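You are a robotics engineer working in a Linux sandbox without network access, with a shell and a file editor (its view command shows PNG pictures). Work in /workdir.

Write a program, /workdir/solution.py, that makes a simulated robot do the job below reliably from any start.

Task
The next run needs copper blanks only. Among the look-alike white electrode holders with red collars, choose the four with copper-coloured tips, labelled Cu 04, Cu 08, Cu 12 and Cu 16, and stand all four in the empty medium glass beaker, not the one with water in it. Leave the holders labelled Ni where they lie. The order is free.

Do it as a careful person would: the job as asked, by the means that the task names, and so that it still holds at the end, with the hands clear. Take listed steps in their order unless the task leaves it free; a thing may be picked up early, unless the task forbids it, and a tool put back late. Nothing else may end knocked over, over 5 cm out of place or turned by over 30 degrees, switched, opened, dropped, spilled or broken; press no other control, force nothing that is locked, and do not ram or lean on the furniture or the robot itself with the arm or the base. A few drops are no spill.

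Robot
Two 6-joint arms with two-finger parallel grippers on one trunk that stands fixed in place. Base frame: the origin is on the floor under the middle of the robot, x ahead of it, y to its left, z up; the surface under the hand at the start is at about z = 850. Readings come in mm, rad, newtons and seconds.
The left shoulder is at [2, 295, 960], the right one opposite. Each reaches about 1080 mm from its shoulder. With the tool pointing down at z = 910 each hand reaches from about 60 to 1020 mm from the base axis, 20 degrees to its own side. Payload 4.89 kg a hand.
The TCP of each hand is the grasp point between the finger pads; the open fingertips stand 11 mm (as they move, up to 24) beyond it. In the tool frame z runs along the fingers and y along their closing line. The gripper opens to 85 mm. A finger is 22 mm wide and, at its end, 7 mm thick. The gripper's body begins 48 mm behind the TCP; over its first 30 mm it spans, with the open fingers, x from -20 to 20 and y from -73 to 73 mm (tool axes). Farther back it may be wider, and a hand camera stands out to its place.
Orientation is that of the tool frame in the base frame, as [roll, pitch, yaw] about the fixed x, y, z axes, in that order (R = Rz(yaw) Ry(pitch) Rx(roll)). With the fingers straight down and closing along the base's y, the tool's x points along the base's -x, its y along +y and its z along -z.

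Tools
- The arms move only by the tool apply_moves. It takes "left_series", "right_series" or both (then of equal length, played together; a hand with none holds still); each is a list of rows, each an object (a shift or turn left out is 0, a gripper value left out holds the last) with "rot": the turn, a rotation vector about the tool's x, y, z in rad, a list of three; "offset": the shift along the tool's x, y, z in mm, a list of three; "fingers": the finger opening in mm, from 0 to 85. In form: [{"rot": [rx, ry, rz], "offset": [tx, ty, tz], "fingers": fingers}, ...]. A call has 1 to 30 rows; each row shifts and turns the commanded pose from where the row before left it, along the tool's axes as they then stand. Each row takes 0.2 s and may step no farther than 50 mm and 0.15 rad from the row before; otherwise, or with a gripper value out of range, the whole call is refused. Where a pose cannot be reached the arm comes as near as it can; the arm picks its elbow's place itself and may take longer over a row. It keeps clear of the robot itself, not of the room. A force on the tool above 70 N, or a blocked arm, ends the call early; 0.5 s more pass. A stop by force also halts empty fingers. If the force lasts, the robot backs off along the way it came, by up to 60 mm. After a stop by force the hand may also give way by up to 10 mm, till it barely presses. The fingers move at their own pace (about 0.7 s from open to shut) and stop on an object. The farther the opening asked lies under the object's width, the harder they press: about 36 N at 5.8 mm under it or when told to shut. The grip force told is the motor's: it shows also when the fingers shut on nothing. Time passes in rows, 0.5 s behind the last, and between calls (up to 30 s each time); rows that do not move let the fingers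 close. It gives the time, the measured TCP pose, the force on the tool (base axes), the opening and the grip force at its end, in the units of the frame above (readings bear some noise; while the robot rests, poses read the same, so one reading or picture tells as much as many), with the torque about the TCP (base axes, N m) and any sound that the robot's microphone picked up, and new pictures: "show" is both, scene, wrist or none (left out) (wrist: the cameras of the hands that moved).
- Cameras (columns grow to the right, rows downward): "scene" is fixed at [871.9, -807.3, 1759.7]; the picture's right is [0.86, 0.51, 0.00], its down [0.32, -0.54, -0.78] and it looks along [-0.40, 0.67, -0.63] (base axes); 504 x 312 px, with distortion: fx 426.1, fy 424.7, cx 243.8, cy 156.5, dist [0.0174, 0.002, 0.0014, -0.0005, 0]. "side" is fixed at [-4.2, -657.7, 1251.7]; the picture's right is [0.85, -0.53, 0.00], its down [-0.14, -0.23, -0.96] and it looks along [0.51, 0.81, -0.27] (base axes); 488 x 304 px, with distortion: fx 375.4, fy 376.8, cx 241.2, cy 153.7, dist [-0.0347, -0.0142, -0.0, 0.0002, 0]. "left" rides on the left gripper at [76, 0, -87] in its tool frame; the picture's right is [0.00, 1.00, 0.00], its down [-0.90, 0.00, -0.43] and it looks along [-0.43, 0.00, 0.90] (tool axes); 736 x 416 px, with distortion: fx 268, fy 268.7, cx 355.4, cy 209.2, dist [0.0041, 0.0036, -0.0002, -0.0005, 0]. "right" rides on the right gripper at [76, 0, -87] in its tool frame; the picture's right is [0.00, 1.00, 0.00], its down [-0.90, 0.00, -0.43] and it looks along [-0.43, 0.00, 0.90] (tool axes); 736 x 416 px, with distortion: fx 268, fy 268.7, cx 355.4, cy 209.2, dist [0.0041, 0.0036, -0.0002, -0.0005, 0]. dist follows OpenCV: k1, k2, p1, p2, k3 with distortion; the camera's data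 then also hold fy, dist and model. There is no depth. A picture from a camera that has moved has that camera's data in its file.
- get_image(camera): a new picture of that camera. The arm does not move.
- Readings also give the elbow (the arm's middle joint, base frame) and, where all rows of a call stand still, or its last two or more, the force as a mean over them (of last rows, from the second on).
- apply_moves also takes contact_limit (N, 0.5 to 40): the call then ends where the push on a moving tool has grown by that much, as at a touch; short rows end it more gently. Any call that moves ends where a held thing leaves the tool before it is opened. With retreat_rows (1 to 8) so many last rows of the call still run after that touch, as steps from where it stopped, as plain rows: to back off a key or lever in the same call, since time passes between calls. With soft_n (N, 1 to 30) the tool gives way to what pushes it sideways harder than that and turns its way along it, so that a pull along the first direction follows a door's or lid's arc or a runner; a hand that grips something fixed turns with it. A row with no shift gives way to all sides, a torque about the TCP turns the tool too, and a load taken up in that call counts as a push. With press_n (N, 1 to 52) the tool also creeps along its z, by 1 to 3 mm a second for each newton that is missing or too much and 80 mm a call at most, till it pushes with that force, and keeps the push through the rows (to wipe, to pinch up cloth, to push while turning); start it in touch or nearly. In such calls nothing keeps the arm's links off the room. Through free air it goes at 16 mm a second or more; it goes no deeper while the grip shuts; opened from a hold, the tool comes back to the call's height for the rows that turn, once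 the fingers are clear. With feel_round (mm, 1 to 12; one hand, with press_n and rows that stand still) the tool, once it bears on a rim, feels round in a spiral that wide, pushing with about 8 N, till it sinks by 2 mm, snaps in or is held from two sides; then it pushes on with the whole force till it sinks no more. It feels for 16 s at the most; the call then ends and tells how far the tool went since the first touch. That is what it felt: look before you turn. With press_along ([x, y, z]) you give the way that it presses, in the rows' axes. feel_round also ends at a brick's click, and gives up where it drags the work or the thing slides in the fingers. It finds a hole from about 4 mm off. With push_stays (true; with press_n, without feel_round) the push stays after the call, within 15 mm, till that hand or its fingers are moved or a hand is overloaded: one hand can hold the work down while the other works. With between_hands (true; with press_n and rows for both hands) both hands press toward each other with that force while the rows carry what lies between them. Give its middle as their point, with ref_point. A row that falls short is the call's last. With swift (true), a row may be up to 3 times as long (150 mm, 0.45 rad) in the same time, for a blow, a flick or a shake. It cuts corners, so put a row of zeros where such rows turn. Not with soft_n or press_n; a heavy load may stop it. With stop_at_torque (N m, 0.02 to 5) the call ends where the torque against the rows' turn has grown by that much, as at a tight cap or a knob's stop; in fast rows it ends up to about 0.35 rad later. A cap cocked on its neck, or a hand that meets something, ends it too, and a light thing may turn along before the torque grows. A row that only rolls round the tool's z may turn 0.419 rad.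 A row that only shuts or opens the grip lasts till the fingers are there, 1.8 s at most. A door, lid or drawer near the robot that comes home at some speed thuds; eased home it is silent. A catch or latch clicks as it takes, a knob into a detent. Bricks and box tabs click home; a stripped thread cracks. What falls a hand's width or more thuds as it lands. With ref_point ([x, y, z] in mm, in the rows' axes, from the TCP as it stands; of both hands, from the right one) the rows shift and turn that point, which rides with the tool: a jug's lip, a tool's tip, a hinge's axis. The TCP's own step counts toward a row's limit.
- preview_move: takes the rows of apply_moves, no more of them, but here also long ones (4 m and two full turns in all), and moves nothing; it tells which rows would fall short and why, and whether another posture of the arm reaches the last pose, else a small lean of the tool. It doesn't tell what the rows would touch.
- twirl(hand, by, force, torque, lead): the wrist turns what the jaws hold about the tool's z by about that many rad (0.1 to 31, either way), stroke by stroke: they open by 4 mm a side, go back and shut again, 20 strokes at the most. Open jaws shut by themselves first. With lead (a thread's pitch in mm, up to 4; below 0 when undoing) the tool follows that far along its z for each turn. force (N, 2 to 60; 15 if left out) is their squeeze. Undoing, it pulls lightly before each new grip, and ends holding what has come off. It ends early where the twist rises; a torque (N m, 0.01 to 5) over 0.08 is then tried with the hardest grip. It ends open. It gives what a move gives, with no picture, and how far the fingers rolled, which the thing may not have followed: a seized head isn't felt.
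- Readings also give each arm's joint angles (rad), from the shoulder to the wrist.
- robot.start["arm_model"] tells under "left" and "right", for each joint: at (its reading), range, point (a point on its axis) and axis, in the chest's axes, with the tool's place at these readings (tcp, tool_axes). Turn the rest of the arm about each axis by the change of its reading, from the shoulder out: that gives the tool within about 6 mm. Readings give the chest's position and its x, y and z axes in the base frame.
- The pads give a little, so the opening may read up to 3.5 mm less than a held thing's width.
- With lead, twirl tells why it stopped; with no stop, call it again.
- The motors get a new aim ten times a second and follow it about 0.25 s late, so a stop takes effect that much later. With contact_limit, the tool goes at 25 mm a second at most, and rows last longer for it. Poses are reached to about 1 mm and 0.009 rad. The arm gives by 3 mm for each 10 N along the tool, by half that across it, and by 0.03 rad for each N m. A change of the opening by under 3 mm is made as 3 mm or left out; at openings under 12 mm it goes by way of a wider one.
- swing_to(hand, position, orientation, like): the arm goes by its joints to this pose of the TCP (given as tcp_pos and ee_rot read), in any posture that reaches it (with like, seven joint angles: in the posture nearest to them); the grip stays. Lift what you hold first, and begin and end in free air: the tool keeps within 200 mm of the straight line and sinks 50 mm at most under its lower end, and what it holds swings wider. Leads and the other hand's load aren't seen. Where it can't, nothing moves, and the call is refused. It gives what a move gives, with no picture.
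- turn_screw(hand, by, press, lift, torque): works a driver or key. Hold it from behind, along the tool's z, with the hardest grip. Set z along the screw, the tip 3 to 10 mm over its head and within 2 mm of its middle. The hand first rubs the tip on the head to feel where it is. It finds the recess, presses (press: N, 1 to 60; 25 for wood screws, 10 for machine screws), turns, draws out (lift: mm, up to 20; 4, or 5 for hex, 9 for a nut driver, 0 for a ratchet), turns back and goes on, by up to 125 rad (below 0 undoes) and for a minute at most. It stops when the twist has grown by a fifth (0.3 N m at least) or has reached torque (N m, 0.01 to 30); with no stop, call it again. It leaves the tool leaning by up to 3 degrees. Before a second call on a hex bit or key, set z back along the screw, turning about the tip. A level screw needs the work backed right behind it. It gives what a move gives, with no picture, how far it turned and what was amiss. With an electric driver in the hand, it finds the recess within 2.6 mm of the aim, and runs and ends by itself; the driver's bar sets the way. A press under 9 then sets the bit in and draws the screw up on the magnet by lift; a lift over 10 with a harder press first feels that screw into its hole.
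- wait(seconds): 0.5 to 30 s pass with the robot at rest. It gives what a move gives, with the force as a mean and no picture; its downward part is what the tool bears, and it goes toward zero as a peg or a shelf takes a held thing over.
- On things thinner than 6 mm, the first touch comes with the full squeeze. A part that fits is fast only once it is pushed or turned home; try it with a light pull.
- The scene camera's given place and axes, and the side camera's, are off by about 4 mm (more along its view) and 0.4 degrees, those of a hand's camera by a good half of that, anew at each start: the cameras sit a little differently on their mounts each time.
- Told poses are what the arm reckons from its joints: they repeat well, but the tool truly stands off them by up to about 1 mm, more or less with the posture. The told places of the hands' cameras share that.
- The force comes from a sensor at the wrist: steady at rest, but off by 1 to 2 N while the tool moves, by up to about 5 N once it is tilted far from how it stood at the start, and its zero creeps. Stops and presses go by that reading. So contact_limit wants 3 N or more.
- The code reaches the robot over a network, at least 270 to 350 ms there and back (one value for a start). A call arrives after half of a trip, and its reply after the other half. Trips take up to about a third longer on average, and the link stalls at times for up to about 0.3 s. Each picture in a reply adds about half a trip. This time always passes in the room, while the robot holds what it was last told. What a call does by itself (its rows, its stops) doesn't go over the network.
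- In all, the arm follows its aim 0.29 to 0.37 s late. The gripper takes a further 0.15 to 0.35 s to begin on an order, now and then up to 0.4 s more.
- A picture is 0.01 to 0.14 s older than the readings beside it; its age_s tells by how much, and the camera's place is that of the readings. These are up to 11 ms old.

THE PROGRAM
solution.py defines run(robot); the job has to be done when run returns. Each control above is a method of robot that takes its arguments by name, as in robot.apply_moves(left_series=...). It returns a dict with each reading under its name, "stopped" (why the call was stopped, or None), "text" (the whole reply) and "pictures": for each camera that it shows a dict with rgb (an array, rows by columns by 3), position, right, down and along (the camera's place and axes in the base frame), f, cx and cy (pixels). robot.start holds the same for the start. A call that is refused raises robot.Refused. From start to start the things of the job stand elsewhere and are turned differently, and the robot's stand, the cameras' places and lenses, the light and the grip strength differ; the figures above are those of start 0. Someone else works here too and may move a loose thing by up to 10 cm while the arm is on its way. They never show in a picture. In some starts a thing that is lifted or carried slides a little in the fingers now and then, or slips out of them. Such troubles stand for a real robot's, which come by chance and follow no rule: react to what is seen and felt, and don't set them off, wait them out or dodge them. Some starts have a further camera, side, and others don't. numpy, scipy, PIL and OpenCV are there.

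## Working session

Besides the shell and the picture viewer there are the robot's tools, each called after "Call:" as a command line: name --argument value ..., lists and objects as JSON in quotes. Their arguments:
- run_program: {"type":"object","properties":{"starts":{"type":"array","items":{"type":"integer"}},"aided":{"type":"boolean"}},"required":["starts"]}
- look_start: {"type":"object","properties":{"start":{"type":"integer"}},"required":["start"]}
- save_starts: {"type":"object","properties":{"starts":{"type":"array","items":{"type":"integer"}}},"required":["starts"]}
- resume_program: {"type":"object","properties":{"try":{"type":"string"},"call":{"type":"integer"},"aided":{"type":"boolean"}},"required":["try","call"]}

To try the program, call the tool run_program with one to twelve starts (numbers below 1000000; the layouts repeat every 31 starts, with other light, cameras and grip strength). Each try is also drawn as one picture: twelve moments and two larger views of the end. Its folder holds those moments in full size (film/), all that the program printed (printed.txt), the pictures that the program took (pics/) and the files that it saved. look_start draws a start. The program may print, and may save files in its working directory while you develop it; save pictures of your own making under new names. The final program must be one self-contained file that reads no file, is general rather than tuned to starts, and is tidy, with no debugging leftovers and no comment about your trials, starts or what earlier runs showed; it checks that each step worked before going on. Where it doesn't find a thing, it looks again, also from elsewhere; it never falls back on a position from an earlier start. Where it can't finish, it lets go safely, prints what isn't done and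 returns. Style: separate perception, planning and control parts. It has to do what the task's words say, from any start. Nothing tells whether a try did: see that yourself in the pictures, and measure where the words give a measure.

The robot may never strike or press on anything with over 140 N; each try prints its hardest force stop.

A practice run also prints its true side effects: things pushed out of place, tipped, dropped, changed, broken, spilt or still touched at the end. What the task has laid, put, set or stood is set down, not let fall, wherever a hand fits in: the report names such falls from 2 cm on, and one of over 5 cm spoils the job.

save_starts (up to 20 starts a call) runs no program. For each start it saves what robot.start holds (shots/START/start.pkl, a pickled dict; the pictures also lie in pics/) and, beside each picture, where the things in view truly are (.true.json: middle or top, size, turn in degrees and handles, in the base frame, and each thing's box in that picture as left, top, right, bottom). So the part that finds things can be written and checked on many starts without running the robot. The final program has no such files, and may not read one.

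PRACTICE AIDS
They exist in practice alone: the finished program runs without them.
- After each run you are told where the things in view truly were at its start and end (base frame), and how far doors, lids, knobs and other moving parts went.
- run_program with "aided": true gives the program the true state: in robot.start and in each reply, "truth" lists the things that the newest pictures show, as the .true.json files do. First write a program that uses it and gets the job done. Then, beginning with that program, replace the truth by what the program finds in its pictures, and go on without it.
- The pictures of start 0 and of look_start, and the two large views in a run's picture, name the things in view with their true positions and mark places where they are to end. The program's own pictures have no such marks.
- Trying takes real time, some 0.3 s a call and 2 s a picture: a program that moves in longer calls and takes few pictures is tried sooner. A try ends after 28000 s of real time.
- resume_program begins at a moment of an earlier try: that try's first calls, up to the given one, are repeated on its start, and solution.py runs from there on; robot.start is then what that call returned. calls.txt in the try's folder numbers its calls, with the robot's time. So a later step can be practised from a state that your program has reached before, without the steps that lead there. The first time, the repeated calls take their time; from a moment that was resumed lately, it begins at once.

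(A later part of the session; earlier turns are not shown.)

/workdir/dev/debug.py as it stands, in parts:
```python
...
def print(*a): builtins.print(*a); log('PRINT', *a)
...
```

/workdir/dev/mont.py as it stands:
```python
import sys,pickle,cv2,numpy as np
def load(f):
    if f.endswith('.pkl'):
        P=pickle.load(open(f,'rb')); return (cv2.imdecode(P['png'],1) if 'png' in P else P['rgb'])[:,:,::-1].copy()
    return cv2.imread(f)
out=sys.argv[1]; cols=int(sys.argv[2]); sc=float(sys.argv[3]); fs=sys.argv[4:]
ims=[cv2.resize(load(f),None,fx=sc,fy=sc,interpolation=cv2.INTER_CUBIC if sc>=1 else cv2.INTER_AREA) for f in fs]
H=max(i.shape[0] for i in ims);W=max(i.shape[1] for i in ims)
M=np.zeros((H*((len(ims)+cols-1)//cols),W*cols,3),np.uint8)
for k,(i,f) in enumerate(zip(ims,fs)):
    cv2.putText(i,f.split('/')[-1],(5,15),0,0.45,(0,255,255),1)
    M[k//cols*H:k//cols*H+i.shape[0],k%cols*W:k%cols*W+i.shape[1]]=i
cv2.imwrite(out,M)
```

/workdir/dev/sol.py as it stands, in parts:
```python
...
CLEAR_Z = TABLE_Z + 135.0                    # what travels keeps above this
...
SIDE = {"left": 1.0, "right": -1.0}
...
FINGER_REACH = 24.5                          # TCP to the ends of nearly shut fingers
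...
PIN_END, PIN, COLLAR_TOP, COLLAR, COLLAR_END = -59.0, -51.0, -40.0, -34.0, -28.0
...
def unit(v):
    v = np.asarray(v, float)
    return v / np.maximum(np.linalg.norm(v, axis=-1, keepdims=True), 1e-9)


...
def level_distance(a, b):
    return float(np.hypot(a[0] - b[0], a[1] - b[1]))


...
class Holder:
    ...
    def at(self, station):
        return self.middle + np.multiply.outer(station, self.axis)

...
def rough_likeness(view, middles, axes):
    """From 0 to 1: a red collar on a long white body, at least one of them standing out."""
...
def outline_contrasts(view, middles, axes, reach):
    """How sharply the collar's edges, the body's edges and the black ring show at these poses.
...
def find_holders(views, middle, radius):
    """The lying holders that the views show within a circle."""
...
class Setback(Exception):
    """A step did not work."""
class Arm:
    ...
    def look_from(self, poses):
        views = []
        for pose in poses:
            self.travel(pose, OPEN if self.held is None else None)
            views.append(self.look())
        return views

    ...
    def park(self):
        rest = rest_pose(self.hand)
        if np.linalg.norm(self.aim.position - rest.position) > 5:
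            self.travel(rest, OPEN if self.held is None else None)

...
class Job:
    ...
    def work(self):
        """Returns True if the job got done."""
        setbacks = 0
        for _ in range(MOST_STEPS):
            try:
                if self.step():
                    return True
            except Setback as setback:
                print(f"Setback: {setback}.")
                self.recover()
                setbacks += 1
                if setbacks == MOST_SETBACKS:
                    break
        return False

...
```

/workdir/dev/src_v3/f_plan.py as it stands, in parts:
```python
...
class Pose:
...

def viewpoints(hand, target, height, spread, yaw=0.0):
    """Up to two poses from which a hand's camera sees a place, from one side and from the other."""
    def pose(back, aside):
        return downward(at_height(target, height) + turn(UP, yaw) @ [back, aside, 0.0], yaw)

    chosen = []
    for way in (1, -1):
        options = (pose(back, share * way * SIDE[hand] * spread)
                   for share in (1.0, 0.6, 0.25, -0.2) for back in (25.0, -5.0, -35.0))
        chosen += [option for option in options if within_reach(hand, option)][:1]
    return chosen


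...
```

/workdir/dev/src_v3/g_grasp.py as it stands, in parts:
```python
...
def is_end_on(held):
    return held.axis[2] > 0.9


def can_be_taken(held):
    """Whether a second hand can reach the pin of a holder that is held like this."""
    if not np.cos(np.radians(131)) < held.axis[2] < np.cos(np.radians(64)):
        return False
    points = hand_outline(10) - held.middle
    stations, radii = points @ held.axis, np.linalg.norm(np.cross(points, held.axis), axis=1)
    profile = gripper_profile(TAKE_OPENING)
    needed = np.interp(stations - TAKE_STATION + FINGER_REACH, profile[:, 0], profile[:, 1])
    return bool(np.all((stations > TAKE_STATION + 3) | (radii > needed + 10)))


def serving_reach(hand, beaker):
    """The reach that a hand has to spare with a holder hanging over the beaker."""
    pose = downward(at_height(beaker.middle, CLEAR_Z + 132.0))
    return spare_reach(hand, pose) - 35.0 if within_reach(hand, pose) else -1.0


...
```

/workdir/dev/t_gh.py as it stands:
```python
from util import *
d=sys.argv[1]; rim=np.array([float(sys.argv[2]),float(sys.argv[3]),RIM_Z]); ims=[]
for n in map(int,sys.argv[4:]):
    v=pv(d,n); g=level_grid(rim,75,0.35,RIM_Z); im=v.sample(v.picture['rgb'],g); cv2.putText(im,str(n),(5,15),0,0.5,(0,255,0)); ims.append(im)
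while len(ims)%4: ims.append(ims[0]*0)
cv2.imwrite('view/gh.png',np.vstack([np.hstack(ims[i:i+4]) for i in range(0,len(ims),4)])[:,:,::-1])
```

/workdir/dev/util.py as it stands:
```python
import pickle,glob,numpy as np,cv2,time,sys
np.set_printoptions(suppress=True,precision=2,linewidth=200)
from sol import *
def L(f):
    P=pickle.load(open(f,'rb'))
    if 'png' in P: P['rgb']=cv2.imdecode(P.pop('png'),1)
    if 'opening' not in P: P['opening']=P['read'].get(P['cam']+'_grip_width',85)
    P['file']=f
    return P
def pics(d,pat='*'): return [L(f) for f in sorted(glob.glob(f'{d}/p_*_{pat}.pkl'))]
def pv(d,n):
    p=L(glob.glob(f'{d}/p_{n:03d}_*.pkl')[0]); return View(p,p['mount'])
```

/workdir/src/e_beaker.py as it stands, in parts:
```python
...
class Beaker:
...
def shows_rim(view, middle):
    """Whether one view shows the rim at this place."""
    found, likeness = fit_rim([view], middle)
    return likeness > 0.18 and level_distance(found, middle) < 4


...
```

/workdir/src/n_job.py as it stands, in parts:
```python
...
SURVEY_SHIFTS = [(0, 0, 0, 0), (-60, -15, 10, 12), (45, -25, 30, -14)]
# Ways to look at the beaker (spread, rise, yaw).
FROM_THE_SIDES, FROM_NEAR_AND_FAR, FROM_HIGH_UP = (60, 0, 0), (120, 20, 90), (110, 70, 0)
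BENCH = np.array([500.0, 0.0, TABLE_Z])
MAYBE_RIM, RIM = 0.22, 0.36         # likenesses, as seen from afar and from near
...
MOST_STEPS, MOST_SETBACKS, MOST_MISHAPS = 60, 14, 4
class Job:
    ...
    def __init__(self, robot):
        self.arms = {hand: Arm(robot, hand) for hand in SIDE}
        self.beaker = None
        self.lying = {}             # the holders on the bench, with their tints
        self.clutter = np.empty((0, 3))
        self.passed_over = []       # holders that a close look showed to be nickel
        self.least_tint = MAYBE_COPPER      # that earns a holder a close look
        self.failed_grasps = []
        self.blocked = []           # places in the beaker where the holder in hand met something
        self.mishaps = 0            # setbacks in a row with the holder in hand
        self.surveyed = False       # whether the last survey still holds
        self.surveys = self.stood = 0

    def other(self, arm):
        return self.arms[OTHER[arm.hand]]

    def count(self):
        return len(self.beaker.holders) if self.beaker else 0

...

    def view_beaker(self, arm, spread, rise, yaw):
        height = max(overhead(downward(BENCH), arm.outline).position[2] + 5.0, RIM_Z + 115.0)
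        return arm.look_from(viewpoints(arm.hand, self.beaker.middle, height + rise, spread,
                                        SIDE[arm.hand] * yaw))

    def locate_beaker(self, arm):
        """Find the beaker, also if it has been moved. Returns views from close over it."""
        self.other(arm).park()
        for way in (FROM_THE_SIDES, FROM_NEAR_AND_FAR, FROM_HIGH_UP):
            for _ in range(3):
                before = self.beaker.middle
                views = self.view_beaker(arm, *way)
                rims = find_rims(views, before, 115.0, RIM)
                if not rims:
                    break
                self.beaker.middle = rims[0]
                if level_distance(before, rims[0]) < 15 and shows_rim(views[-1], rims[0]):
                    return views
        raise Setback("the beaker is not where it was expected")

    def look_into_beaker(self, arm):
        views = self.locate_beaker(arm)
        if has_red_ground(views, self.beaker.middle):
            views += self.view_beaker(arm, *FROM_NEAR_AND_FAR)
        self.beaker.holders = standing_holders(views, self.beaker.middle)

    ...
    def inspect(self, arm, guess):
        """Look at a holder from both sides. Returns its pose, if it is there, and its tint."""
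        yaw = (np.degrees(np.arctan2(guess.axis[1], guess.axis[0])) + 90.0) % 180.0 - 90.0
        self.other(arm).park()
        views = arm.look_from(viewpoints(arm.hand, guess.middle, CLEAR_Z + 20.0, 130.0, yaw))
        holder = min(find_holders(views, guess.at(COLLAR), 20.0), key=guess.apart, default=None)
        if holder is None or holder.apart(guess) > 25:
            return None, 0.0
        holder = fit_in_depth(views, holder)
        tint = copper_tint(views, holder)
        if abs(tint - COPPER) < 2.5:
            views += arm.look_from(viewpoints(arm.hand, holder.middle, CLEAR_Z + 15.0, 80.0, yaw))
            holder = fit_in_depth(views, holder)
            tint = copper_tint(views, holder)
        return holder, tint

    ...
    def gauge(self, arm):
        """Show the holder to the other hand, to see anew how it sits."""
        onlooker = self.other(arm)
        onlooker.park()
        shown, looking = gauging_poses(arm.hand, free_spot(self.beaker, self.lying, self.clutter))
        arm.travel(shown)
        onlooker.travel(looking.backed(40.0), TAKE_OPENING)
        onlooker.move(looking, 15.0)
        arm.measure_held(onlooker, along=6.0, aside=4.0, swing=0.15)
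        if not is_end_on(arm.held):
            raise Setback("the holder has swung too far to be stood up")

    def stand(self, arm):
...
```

```bash
cd /workdir; python3 dev/brief.py runs/013_start98 runs/013_start106 runs/013_start107 | sed 's/Setback: //g; s/; the commanded pose is now the measured one//g' | cut -c1-900
```

```text
runs/013_start98 
  SURVEY rim[0.41] n0 touch15.1 <MOVED beaker [550. 183. 945.] [627. 211. 945.]> 
  P cu13.88 rim[0.44] righ,1,0,0,30 <MOVED holder [491. 255. 856.] [ 0.7  0.7 -0. ]> 
  P cu20.15 righ,1,0,0,30 <MOVED holder [ 392. -127.  856.] [-0.3  0.9 -0. ]> 
  SURVEY rim[0.43] rim[0.4] n0 
  P cu49.28 rim[0.41] righ,1,0,0,30 H S n0 room4.3/inf touch5.97 rim[0.4] n1 
  P cu14.50 righ,1,0,-3,30 H S rim[] n1 room4.0/4.8 slid-4.0 <the holder has slid in the fingers.> REC S GAUGE d[0,0,6] rim[0.4] n1 room4.6/5.7 touch5.16 rim[] n2 
  P cu20.48 righ,1,0,0,30 H S rim[0.37] n2 room4.0/5.2 slid-4.0 <the holder has slid in the fingers.> REC S GAUGE d[2,0,7] rim[] n2 room4.3/8.1 touch7.48 rim[] n3 
  P cu17.35 rim[] left,1,35,7,30 LAY touch2.57 
  P cu39.94 righ,1,0,0,30 H S rim[] n3 room4.0/-0.0 slid-4.4 <the holder has slid in the fingers.> REC S GAUGE d[1,0,6] rim[] rim[0.4] n3 room4.0/0.7 slid-2.3 norim <the beaker is no longer under the hand.> REC S GAUGE d[-2,1,5] rim[] rim[0.4] n3 room4.0/0.7 norim <the beaker is no longer under the hand.> REC S GAUGE d[0,1,3] {1097.8 heard: thud} {1097.8 stopped in row 7 (left hand): the held thing left the tool} <the left hand stopped on its way: stopped in row 7 (left hand): the held thing left the tool.> REC 
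  SURVEY rim[0.37] rim[] n3 
  P cu29.17 rim[] righ,1,0,0,30 H S rim[] rim[0.41] n3 room4.0/-0.3 slid-3.4 norim <the beaker is no longer under the hand.> REC S GAUGE d[1,0,6] rim[] rim[0.38] n3 room4.0/0.7 norim <the beaker is no longer under the hand.> REC S GAUGE d[0,0,3] rim[] rim[0.38] n3 room4.0/0.0 norim <the beaker is no longer under the hand.> REC S GAUGE d[0,0,3] {1428.6 heard: thud, thud} {1428.6 stopped in row 13 (left hand): the held thing left the tool} <the left hand stopped on its way: stopped in row 13 (left hand): the held thing left the tool.> REC 
  SURVEY rim[0.37] rim[0.38] n3 
  P cu47.07 rim[] righ,1,0,0,30 H S rim[0.37] n3 room3.6/-0.8 touch5.22 rim[] n4 <Done: 4 copper holders stand in the beaker.> tilts 10 8 7 20
runs/013_start106 
  SURVEY n0 touch7.7 <MOVED beaker [531.  68. 945.] [610.  45. 945.]> 
  P cu17.54 rim[0.38] righ,1,0,-3,30 <MOVED holder [ 569. -122.  866.] [ 0.9 -0.3 -0. ]> 
  P cu14.52 rim[] left,1,0,0,30 <MOVED holder [336. 163. 856.] [ 0.9 -0.4 -0. ]> 
  SURVEY rim[] n0 
  P cu16.42 rim[0.37] left,1,20,7,22 H S rim[0.38] n0 room4.3/inf touch5.03 rim[] rim[] rim[] <the beaker is not where it was expected.> REC 
  SURVEY rim[] rim[] n1 
  P cu32.72 rim[0.37] righ,1,0,0,30 H S rim[] n1 room4.3/12.1 norim <the beaker is no longer under the hand.> REC S GAUGE rim[] n1 room4.3/12.0 touch4.15 rim[] n2 
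  P cu15.76 left,1,0,0,30 H S rim[] rim[0.4] n2 room4.3/6.9 touch5.29 rim[] rim[] rim[] <the beaker is not where it was expected.> REC 
  SURVEY rim[] rim[] n3 
  P cu15.65 righ,1,0,0,30 H S rim[] n3 room4.3/7.5 touch4.83 rim[] n4 <Done: 4 copper holders stand in the beaker.> tilts 8 8 9 7
runs/013_start107 
  SURVEY n0 <MOVED beaker [485. -61. 945.] [553. -78. 945.]> 
  P cu11.90 left,1,0,-3,30 <MOVED holder [613. -31. 866.] [ 1.   0.3 -0. ]> 
  P cu17.33 righ,1,0,0,30 <MOVED holder [ 369. -145.  856.] [ 0.9  0.5 -0. ]> 
  SURVEY n0 
  P <A holder is not where it was seen; it will be looked for again.> 
  P cu18.04 righ,1,0,0,30 H d[-4,0,1] S n0 room4.3/inf touch4.35 n1 
  P cu19.83 righ,1,0,-3,30 H S n1 room4.3/19.4 touch4.31 n2 
  P cu13.27 left,1,0,0,30 H S n2 room4.3/10.2 touch4.68 n3 
  P cu2.52 
  P cu0.00 
  P <A holder is not where it was seen; it will be looked for again.> 
  SURVEY n3 
  P <A holder is not where it was seen; it will be looked for again.> 
  SURVEY n3 
  P <A holder is not where it was seen; it will be looked for again.> 
  P cu0.00 
  SURVEY n3 
  P cu29.81 righ,1,0,7,30 H d[0,0,-5] S n3 room4.5/5.0 touch4.2 n4 <Done: 4 copper holders stand in the beaker.> tilts 8 6 6 8
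```

```bash
cd /workdir; cat dev/t_rim2.py; for d in runs/01[0-3]_*; do echo $d $(grep "slid px" $d/log.txt | awk '{print $3}' | tr '\n' ' '); done; grep -E "^(STAND|GAUGE|HAND)|   held|fingers.*: 0.0|slid px" runs/013_start98/log.txt | cut -c1-170 | sed -n 4,50p
```

```text
from util import *
R={}
def both(V,mid,half,b):
    rims=[fit_rim(V,g) for g in rim_candidates(V,mid,half)]
    return max([l for m,l in rims if level_distance(m,b)<6],default=0),max([l for m,l in rims if level_distance(m,b)>=6],default=0)
for d in sorted(glob.glob('runs/00[67]_*')):
    fs=sorted(glob.glob(d+'/p_???_*.pkl'))[:70]; P=[L(f) for f in fs]; b=None
    for i,p in enumerate(P[:-1]):
        t=[t for t in p['truth'] if t['name']=='medium beaker']
        if t: b=at_height(t[0]['centre'],RIM_Z)
        if i==-15:
            M={p['cam']:p['mount'] for p in P[:30]}
            print(d,'survey',np.round(both([View(p,M[p['cam']]) for p in P[:16]],BENCH,450,b),2),flush=True)
        q=P[i+1]; tag=p['file'].split('_',3)[-1][:-4]
        if b is None or tag not in('pick','stand') or not q['file'].endswith(tag+'.pkl'): continue
        if abs(p['pose'][0][2]-q['pose'][0][2])>5 or level_distance(p['pose'][0],q['pose'][0])<30 or p['holding']!=q['holding']: continue
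        V=[View(x,x['mount']) for x in(p,q)]; mid=(p['pose'][0]+q['pose'][0])/2-[25,0,0]
        a,f=both(V,mid,115,b)
        if f>0.27 or (tag=="stand" and level_distance(mid,b)<80 and a<0.55): print(d,i+1,a,f,mid,b,find_rim(V,mid,115))
        R.setdefault((tag,'false'),[]).append(f)
        if tag=='stand' and level_distance(mid,b)<80: R.setdefault((tag,'true'),[]).append(a)
for k,v in R.items(): print(k,len(v),np.percentile(v,[0,10,50,90,100]))
runs/010_start3 -1.1 -0.4 -1.0 0.1
runs/010_start33 0.1 -0.0 -0.0 -0.1
runs/010_start38 0.0 -0.2 0.0 -0.1
runs/010_start45 -0.4 -0.1 0.0 -2.0
runs/010_start67 -0.0 -1.7 0.3 -0.1
runs/010_start77 -0.2 0.0 0.1 0.4
runs/011_start62 0.1 0.1 0.8 -0.1
runs/011_start63 0.1 -2.4 -0.8 -0.3
runs/011_start66 -0.2 0.1 0.2
runs/011_start72 -0.1 -0.3 -0.1 0.1
runs/012_start79
runs/012_start81 0.1 0.2 0.3 0.2
runs/012_start94 0.1 0.0 0.2
runs/012_start98 0.2 0.3 -0.1
runs/013_start106 -0.1 0.1 0.2 0.2 -0.1
runs/013_start107 -0.3 -0.1 0.1 -0.2
runs/013_start81 -0.2 -0.2 -0.1 -0.1
runs/013_start94 -0.2 0.4 -0.1 0.1
runs/013_start98 -1.3 -4.0 -0.7 -4.0 -1.0 -4.4 -2.3 -1.2 -3.4 -2.0 -1.7 -0.8
   fingers right {'fingers': 0.0} 9.2 [0.1, 0.0, -0.4]
HAND_OVER [right] t 394.6
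   held right H([-0.7  0.  21.1] [-1.    0.    0.06]) -> H([-2.  -0.2 21.5] [-1.   -0.    0.06]) world [ 394.52   14.37 1034.24] w 8.7
   fingers left {'fingers': 0.0} 2.8 [-0.5, -1.6, 0.2]
   held left H([-0.1 -0.  67.7] [-0.  0.  1.]) -> H([ 0.   0.2 67.4] [-0.  0.  1.]) world [ 394.25   15.2  1033.87] w 2.0
STAND [left] t 421.7
   slid px -1.3
   fingers right {'fingers': 0.0} 9.5 [0.0, -0.4, -0.4]
HAND_OVER [right] t 518.2
   held right H([-2.7  0.   9.6] [-0.95  0.   -0.31]) -> H([-3.8  0.   9.7] [-0.96  0.   -0.28]) world [ 395.     14.05 1033.72] w 9.5
   fingers left {'fingers': 0.0} 2.5 [-0.3, -1.3, -0.2]
   held left H([ 0.3  0.  67.9] [0. 0. 1.]) -> H([ 0.6  0.7 67.6] [-0.    0.01  1.  ]) world [ 394.61   14.82 1033.07] w 2.0
STAND [left] t 543.3
   slid px -4.0
STAND [left] t 573.4
GAUGE [left] t 573.4
   held left H([ 0.6  0.7 67.6] [-0.    0.01  1.  ]) -> H([ 0.3  1.1 73.4] [-0.    0.01  1.  ]) world [ 395.11   11.12 1030.54] w 2.0
   slid px -0.7
   fingers right {'fingers': 0.0} 8.7 [0.1, -0.3, -0.3]
HAND_OVER [right] t 685.3
   held right H([ 0.2  0.  20.9] [-1.   -0.    0.06]) -> H([-1.2 -0.1 21.5] [-1.   -0.    0.05]) world [ 395.26   -0.07 1032.54] w 9.2
   fingers left {'fingers': 0.0} 2.8 [-0.4, -2.1, 0.9]
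   held left H([ 0.3  0.  67.7] [0. 0. 1.]) -> H([ 0.2  0.3 66.9] [-0.01  0.01  1.  ]) world [ 395.39    0.86 1032.59] w 2.0
STAND [left] t 713.7
   slid px -4.0
STAND [left] t 747.3
GAUGE [left] t 747.3
   held left H([ 0.2  0.3 66.9] [-0.01  0.01  1.  ]) -> H([ 1.8  0.8 73.7] [0.02 0.01 1.  ]) world [ 394.2    -4.87 1030.89] w 2.0
   slid px -1.0
   fingers left {'fingers': 0.0} 9.5 [-1.5, 0.0, 1.0]
   fingers right {'fingers': 0.0} 8.7 [0.1, -0.1, -0.6]
HAND_OVER [right] t 930.5
   held right H([ 0.3 -0.  20.2] [-1.    0.    0.06]) -> H([-1.  -0.  20.9] [-1.   -0.    0.05]) world [ 395.31   -0.73 1033.82] w 8.7
   fingers left {'fingers': 0.0} 2.8 [-0.6, -1.9, 0.6]
   held left H([ 0.3  0.  67.7] [0. 0. 1.]) -> H([ 0.1  0.6 67.2] [0.   0.01 1.  ]) world [ 395.4     0.12 1033.56] w 2.0
STAND [left] t 955.4
   slid px -4.4
STAND [left] t 985.9
GAUGE [left] t 985.9
   held left H([ 0.1  0.6 67.2] [0.   0.01 1.  ]) -> H([ 0.8  0.9 73.4] [0.   0.01 1.  ]) world [ 394.26   -3.59 1030.06] w 2.0
   slid px -2.3
STAND [left] t 1030.8
GAUGE [left] t 1030.8
   held left H([ 0.8  0.9 73.4] [0.   0.01 1.  ]) -> H([-0.9  1.5 78.1] [-0.01  0.02  1.  ]) world [ 395.52   -5.77 1026.52] w 2.0
   slid px -1.2
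STAND [left] t 1075.3
GAUGE [left] t 1075.3
```

```bash
cd /workdir; grep -E "^(STAND|SURVEY)|   pic|rimscore|shows_rim" runs/013_start106/log.txt | cut -c1-100 | sed -n 38,95p
```

```text
STAND [right] t 406.1
   pic 60 right [ 634.7   -7.8 1115.7]
   pic 61 right [ 634.9  111.9 1116. ]
   rimscore [0.38]
   shows_rim [-2.32  0.21  0.  ] 0.39 True
   pic 62 right [ 491.7   25.8 1136.5]
   pic 63 right [ 683.4   25.8 1136. ]
   pic 64 right [ 577.9   56.7 1110.9]
   shows_rim [-2.39  2.98  0.  ] 0.28 True
   pic 65 right [ 636.9   -9.3 1059.9]
   pic 66 right [ 637.2  111.  1059.4]
   rimscore []
   pic 67 right [ 491.9   25.5 1079.3]
   pic 68 right [ 732.4   25.9 1079.9]
   rimscore []
   pic 69 right [ 637.6  -59.5 1129.3]
   pic 70 right [ 607.6  160.9 1128.8]
   rimscore []
SURVEY [] t 477.1
   rimscore []
   rimscore []
   rimscore [0.6]
   shows_rim [ 0.34 -0.06  0.  ] 0.81 True
   pic 91 right [ 550.1 -247.2 1005.4]
   pic 92 right [ 641.4   -3.7 1005.9]
   pic 93 right [ 634.8   -8.4 1059.7]
   pic 94 right [ 634.9  111.4 1059.8]
   rimscore [0.37]
   shows_rim [-1.08 -0.56  0.  ] 0.33 True
   pic 95 right [ 572.6 -116.8  904.6]
   pic 96 right [ 394.5  -13.9 1047.9]
   pic 97 left [ 393.6   95.8 1131.5]
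   pic 98 left [ 395.    45.5 1083.3]
   pic 99 right [ 394.8  -55.4 1090.4]
STAND [left] t 649.3
   pic 100 left [ 634.8  111.6 1116.1]
   pic 101 left [ 634.8   -8.5 1116. ]
   rimscore []
   pic 102 left [ 489.9   76.4 1136.7]
   pic 103 left [ 729.4   77.4 1136.6]
   rimscore [0.48]
   shows_rim [ 0.17 -0.07  0.  ] 0.56 True
   pic 104 left [ 644.7   45.4 1111. ]
   shows_rim [2.54 3.21 0.  ] 0.38 False
STAND [left] t 680.3
   pic 105 left [ 395.3   47.7 1082.4]
   pic 106 right [ 395.1  -60.3 1095.1]
   pic 107 left [ 634.3  110.9 1117.2]
   pic 108 left [ 634.2   -8.9 1116.9]
   rimscore []
   pic 109 left [ 489.4   76.9 1136.8]
   pic 110 left [ 729.5   76.7 1136.8]
   rimscore [0.5]
   shows_rim [0.39 0.08 0.  ] 0.57 True
   pic 111 left [ 645.1   44.8 1111. ]
   shows_rim [2.14 3.04 0.  ] 0.39 True
   pic 112 left [ 634.6  112.2 1059.6]
   pic 113 left [ 634.2   -8.3 1060.3]
```

```bash
cd /workdir; python3 dev/t_gh.py runs/013_start106 610 52 65 66 67 68 100 101 103 104
```

```text
(no output)
```

View /workdir/view/gh.png

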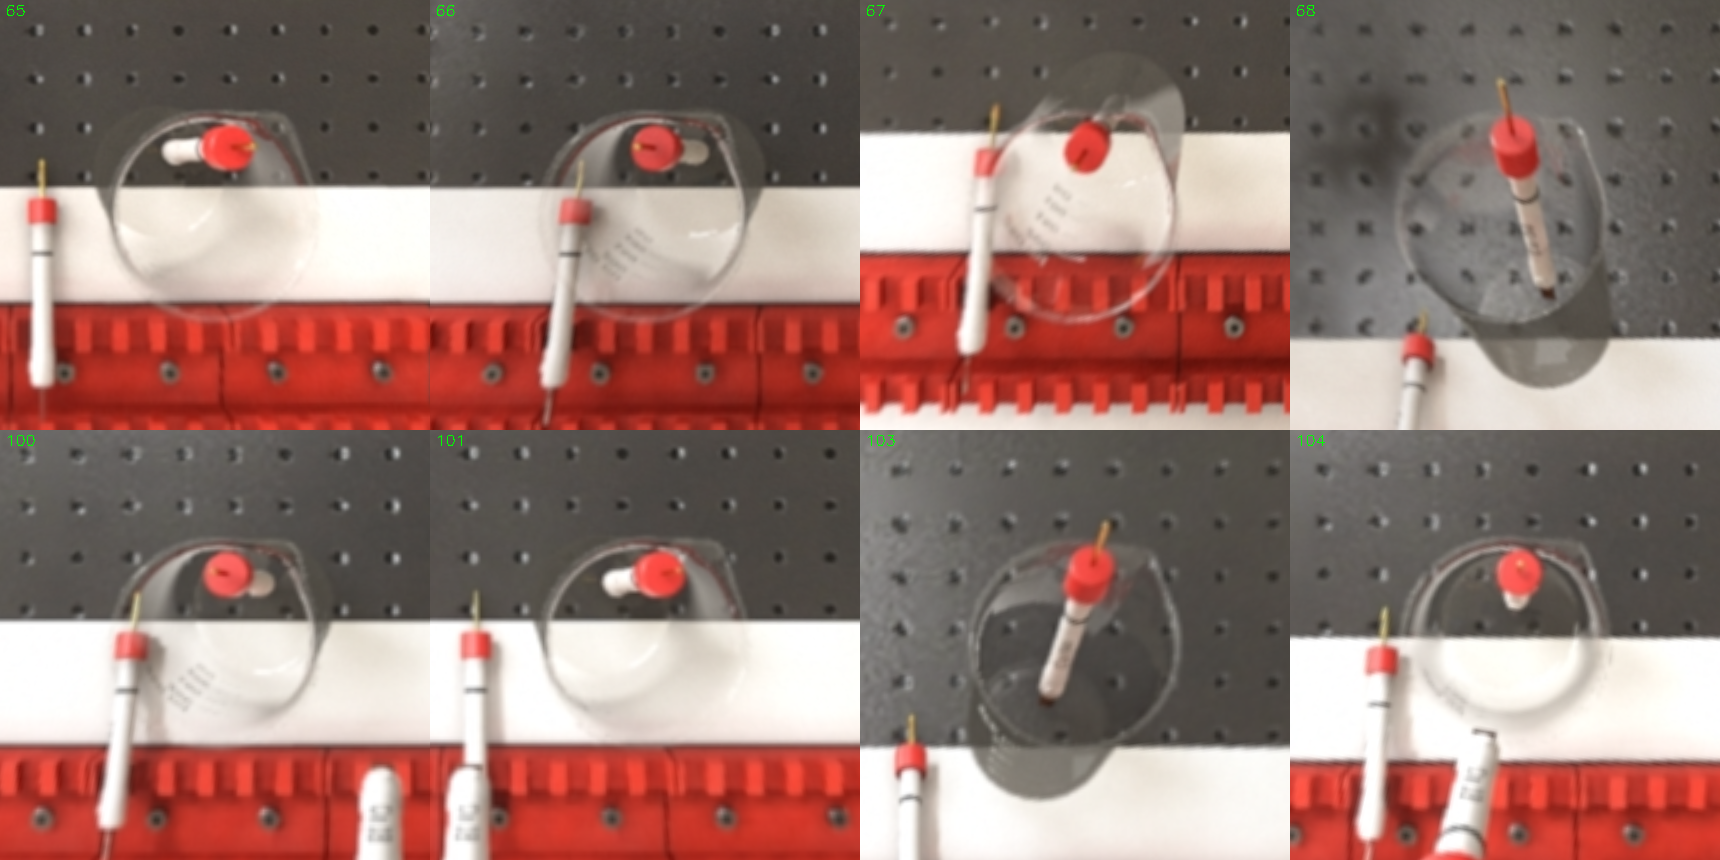

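```bash
cd /workdir; python3 - <<'E'
def sub(f,*pairs):
    s=open(f).read()
    for a,b in pairs:
        assert s.count(a)==1,(f,a,s.count(a)); s=s.replace(a,b)
    open(f,'w').write(s)
sub('src/f_plan.py',
('''def viewpoints(hand, target, height, spread, yaw=0.0):
    """Up to two poses from which a hand's camera sees a place, from one side and from the other."""
''','''def viewpoints(hand, target, height, asides, yaw):
    """Poses from which a hand's camera sees a place, so far to its side as the reach allows."""
'''),
('''    for way in (1, -1):
        options = (pose(back, share * way * SIDE[hand] * spread)
''','''    for aside in asides:
        options = (pose(back, share * SIDE[hand] * aside)
'''))
sub('src/e_beaker.py',("level_distance(found, middle) < 4","level_distance(found, middle) < 6"))
sub('src/g_grasp.py',('''def can_be_taken(held):''','''def pin_in_fingers(held):
    """The length of the pin that the fingers have of a holder that is held end on."""
    return FINGER_REACH - held.at(PIN_END)[2]


def can_be_taken(held):'''))
sub('src/n_job.py',
('''# Ways to look at the beaker (spread, rise, yaw).
FROM_THE_SIDES, FROM_NEAR_AND_FAR, FROM_HIGH_UP = (60, 0, 0), (120, 20, 90), (110, 70, 0)
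''','''# Ways to look at the beaker (two shifts to the hand's side, rise, yaw).
FROM_THE_SIDES = ((60, -60), 0, 0)
FROM_BEYOND = ((-75, -130), 10, 90)
FROM_HIGH_UP = ((110, -110), 70, 0)
'''),
('''    def view_beaker(self, arm, spread, rise, yaw):''','''    def view_beaker(self, arm, asides, rise, yaw):'''),
("height + rise, spread,","height + rise, asides,"),
("for way in (FROM_THE_SIDES, FROM_NEAR_AND_FAR, FROM_HIGH_UP):","for way in self.ways_to_look:"),
('''shows_rim(views[-1], rims[0]):
''','''shows_rim(views[-1], rims[0]):
                    self.ways_to_look = sorted(self.ways_to_look, key=lambda other: other != way)
'''),
("*FROM_NEAR_AND_FAR)","*FROM_BEYOND)"),
('''        self.lying = {}             # the''','''        self.ways_to_look = [FROM_THE_SIDES, FROM_BEYOND, FROM_HIGH_UP]     # last good one first
        self.lying = {}             # the'''),
('''        yaw = (np.degrees(np.arctan2(guess.axis[1], guess.axis[0])) + 90.0) % 180.0 - 90.0
        self.other(arm).park()
        views = arm.look_from(viewpoints(arm.hand, guess.middle, CLEAR_Z + 20.0, 130.0, yaw))
''','''        yaw = (np.degrees(np.arctan2(guess.axis[1], guess.axis[0])) + 90.0) % 180.0 - 90.0

        def look(target, rise, aside):
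            return arm.look_from(viewpoints(arm.hand, target, CLEAR_Z + rise, (aside, -aside), yaw))

        self.other(arm).park()
        views = look(guess.middle, 20.0, 130.0)
'''),
("views += arm.look_from(viewpoints(arm.hand, holder.middle, CLEAR_Z + 15.0, 80.0, yaw))","views += look(holder.middle, 15.0, 80.0)"),
('''        if not is_end_on(arm.held):
            raise Setback("the holder has swung too far to be stood up")
''','''        if not is_end_on(arm.held) or pin_in_fingers(arm.held) < 7:
            self.mishaps = MOST_MISHAPS
            raise Setback("the holder has slid too far to be stood up")
'''))
E
dev/build.sh; cat > dev/t_vp.py <<'E'
from util import *
for x in (450,580,630,680):
    for y in (-200,-50,100,280):
        print(x,y,[(h,z,[(p.position-[x,y,0])[:2].round().astype(int).tolist() for p in viewpoints(h,np.array([x,y,945.]),z,FROM_BEYOND[0],SIDE[h]*90)]) for h in SIDE for z in (1126,) if serving_reach(h,Beaker(np.array([x,y,945.])))>0])
E
python3 dev/t_vp.py; grep -A6 -E "^FETCH" runs/013_start107/log.txt | grep -v " T " | grep -B4 -E "find_holders  -> \[\]" | cut -c1-150;  grep -A8 -E "^FETCH" runs/013_start107/log.txt | grep -v " T " | tail -8 | cut -c1-150
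```

```text
450 -200 [('left', 1126, [[75, 25], [130, 25]]), ('right', 1126, [[75, -25], [130, -25]])]
450 -50 [('left', 1126, [[75, 25], [130, 25]]), ('right', 1126, [[75, -25], [130, -25]])]
450 100 [('left', 1126, [[75, 25], [130, 25]]), ('right', 1126, [[75, -25], [130, -25]])]
450 280 [('left', 1126, [[75, 25], [130, 25]])]
580 -200 [('right', 1126, [[75, -25], [130, -25]])]
580 -50 [('left', 1126, [[75, 25], [130, 25]]), ('right', 1126, [[75, -25], [130, -25]])]
580 100 [('left', 1126, [[75, 25], [130, 25]]), ('right', 1126, [[75, -25], [78, -25]])]
580 280 [('left', 1126, [[75, 25], [130, 25]])]
630 -200 [('right', 1126, [[75, -25], [130, -25]])]
630 -50 [('left', 1126, [[75, 25], [78, 25]]), ('right', 1126, [[75, -25], [130, -25]])]
630 100 [('left', 1126, [[75, 25], [130, 25]]), ('right', 1126, [[45, -25], [32, -25]])]
630 280 [('left', 1126, [[75, 25], [130, -5]])]
680 -200 [('right', 1126, [[75, -25], [130, -25]])]
680 -50 [('left', 1126, [[45, 25], [32, 25]]), ('right', 1126, [[75, -25], [78, -25]])]
680 100 [('left', 1126, [[75, 25], [78, 25]])]
680 280 [('left', 1126, [[75, 25], [78, -5]])]
FETCH [H([614.3 -31.2 855. ] [ 0.96  0.27 -0.06])] t 303.0
   plan_grasp  -> Grasp(hand='right', flip=1, tilt=0, station=7.0, opening=30.0) 0.2s
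   pic 49 right [ 673.3 -149.2 1004.6]
   pic 50 right [ 604.1   99.5 1005.2]
   find_holders  -> [] 0.4s
--
FETCH [H([614.5 -31.5 853.9] [ 0.96  0.27 -0.07])] t 794.8
   plan_grasp  -> Grasp(hand='right', flip=1, tilt=0, station=7.0, opening=30.0) 0.2s
   pic 117 right [ 673.6 -150.1 1004.5]
   pic 118 right [ 603.7  100.2 1005. ]
   find_holders  -> [] 0.4s
--
FETCH [H([614.4 -31.  854.3] [ 0.96  0.26 -0.07])] t 908.6
   plan_grasp  -> Grasp(hand='right', flip=1, tilt=0, station=7.0, opening=30.0) 0.2s
   pic 137 right [ 671.9 -150.6 1003.8]
   pic 138 right [ 603.5  101.4 1004.4]
   find_holders  -> [] 0.3s
--
FETCH [H([614.2 -31.6 855.1] [ 0.96  0.27 -0.07])] t 1027.1
   plan_grasp  -> Grasp(hand='right', flip=1, tilt=0, station=7.0, opening=30.0) 0.2s
   pic 159 right [ 672.9 -149.8 1003.8]
   pic 160 right [ 604.    99.1 1004.8]
   find_holders  -> [H([614.6 -31.7 855.4] [ 0.96  0.27 -0.04])] 0.5s
   fit_in_depth  -> H([614.7 -31.6 855.5] [ 0.96  0.27 -0.04]) 1.0s
   copper_tint  -> 29.81 0.0s
```

```bash
cd /workdir; d=runs/013_start107; python3 dev/mont.py view/m107.png 2 1.0 $d/p_049_* $d/p_050_* $d/p_117_* $d/p_118_*; cat > dev/t_107.py <<'E'
from util import *
import sol
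_f=sol.fit_holder
def f(views,guess,*a,**k):
    r=_f(views,guess,*a,**k); print('     fit',guess.middle,guess.axis,'->',r[0].middle,r[0].axis,r[1]); return r
sol.fit_holder=f
h=Holder(np.array([614.7,-31.6,855.5]),unit([.96,.27,-.04]))
for ns in [(49,50),(117,118),(137,138)]:
    V=[pv('runs/013_start107',n) for n in ns]
    print(ns,[(round(float(rough_likeness(v,h.middle,h.axis)),2),outline_contrasts(v,h.middle,h.axis,2.0)) for v in V])
    find_holders(V,h.at(COLLAR),20.)
E
python3 dev/t_107.py
```

```text
(49, 50) [(0.3, array([1.  , 0.23, 0.38], dtype=float32)), (0.3, array([1.  , 0.47, 0.71], dtype=float32))]
(117, 118) [(0.3, array([1.  , 0.23, 0.7 ], dtype=float32)), (0.3, array([1.  , 0.46, 0.7 ], dtype=float32))]
(137, 138) [(0.3, array([0.98, 0.24, 0.62], dtype=float32)), (0.3, array([1.  , 0.48, 0.73], dtype=float32))]
```

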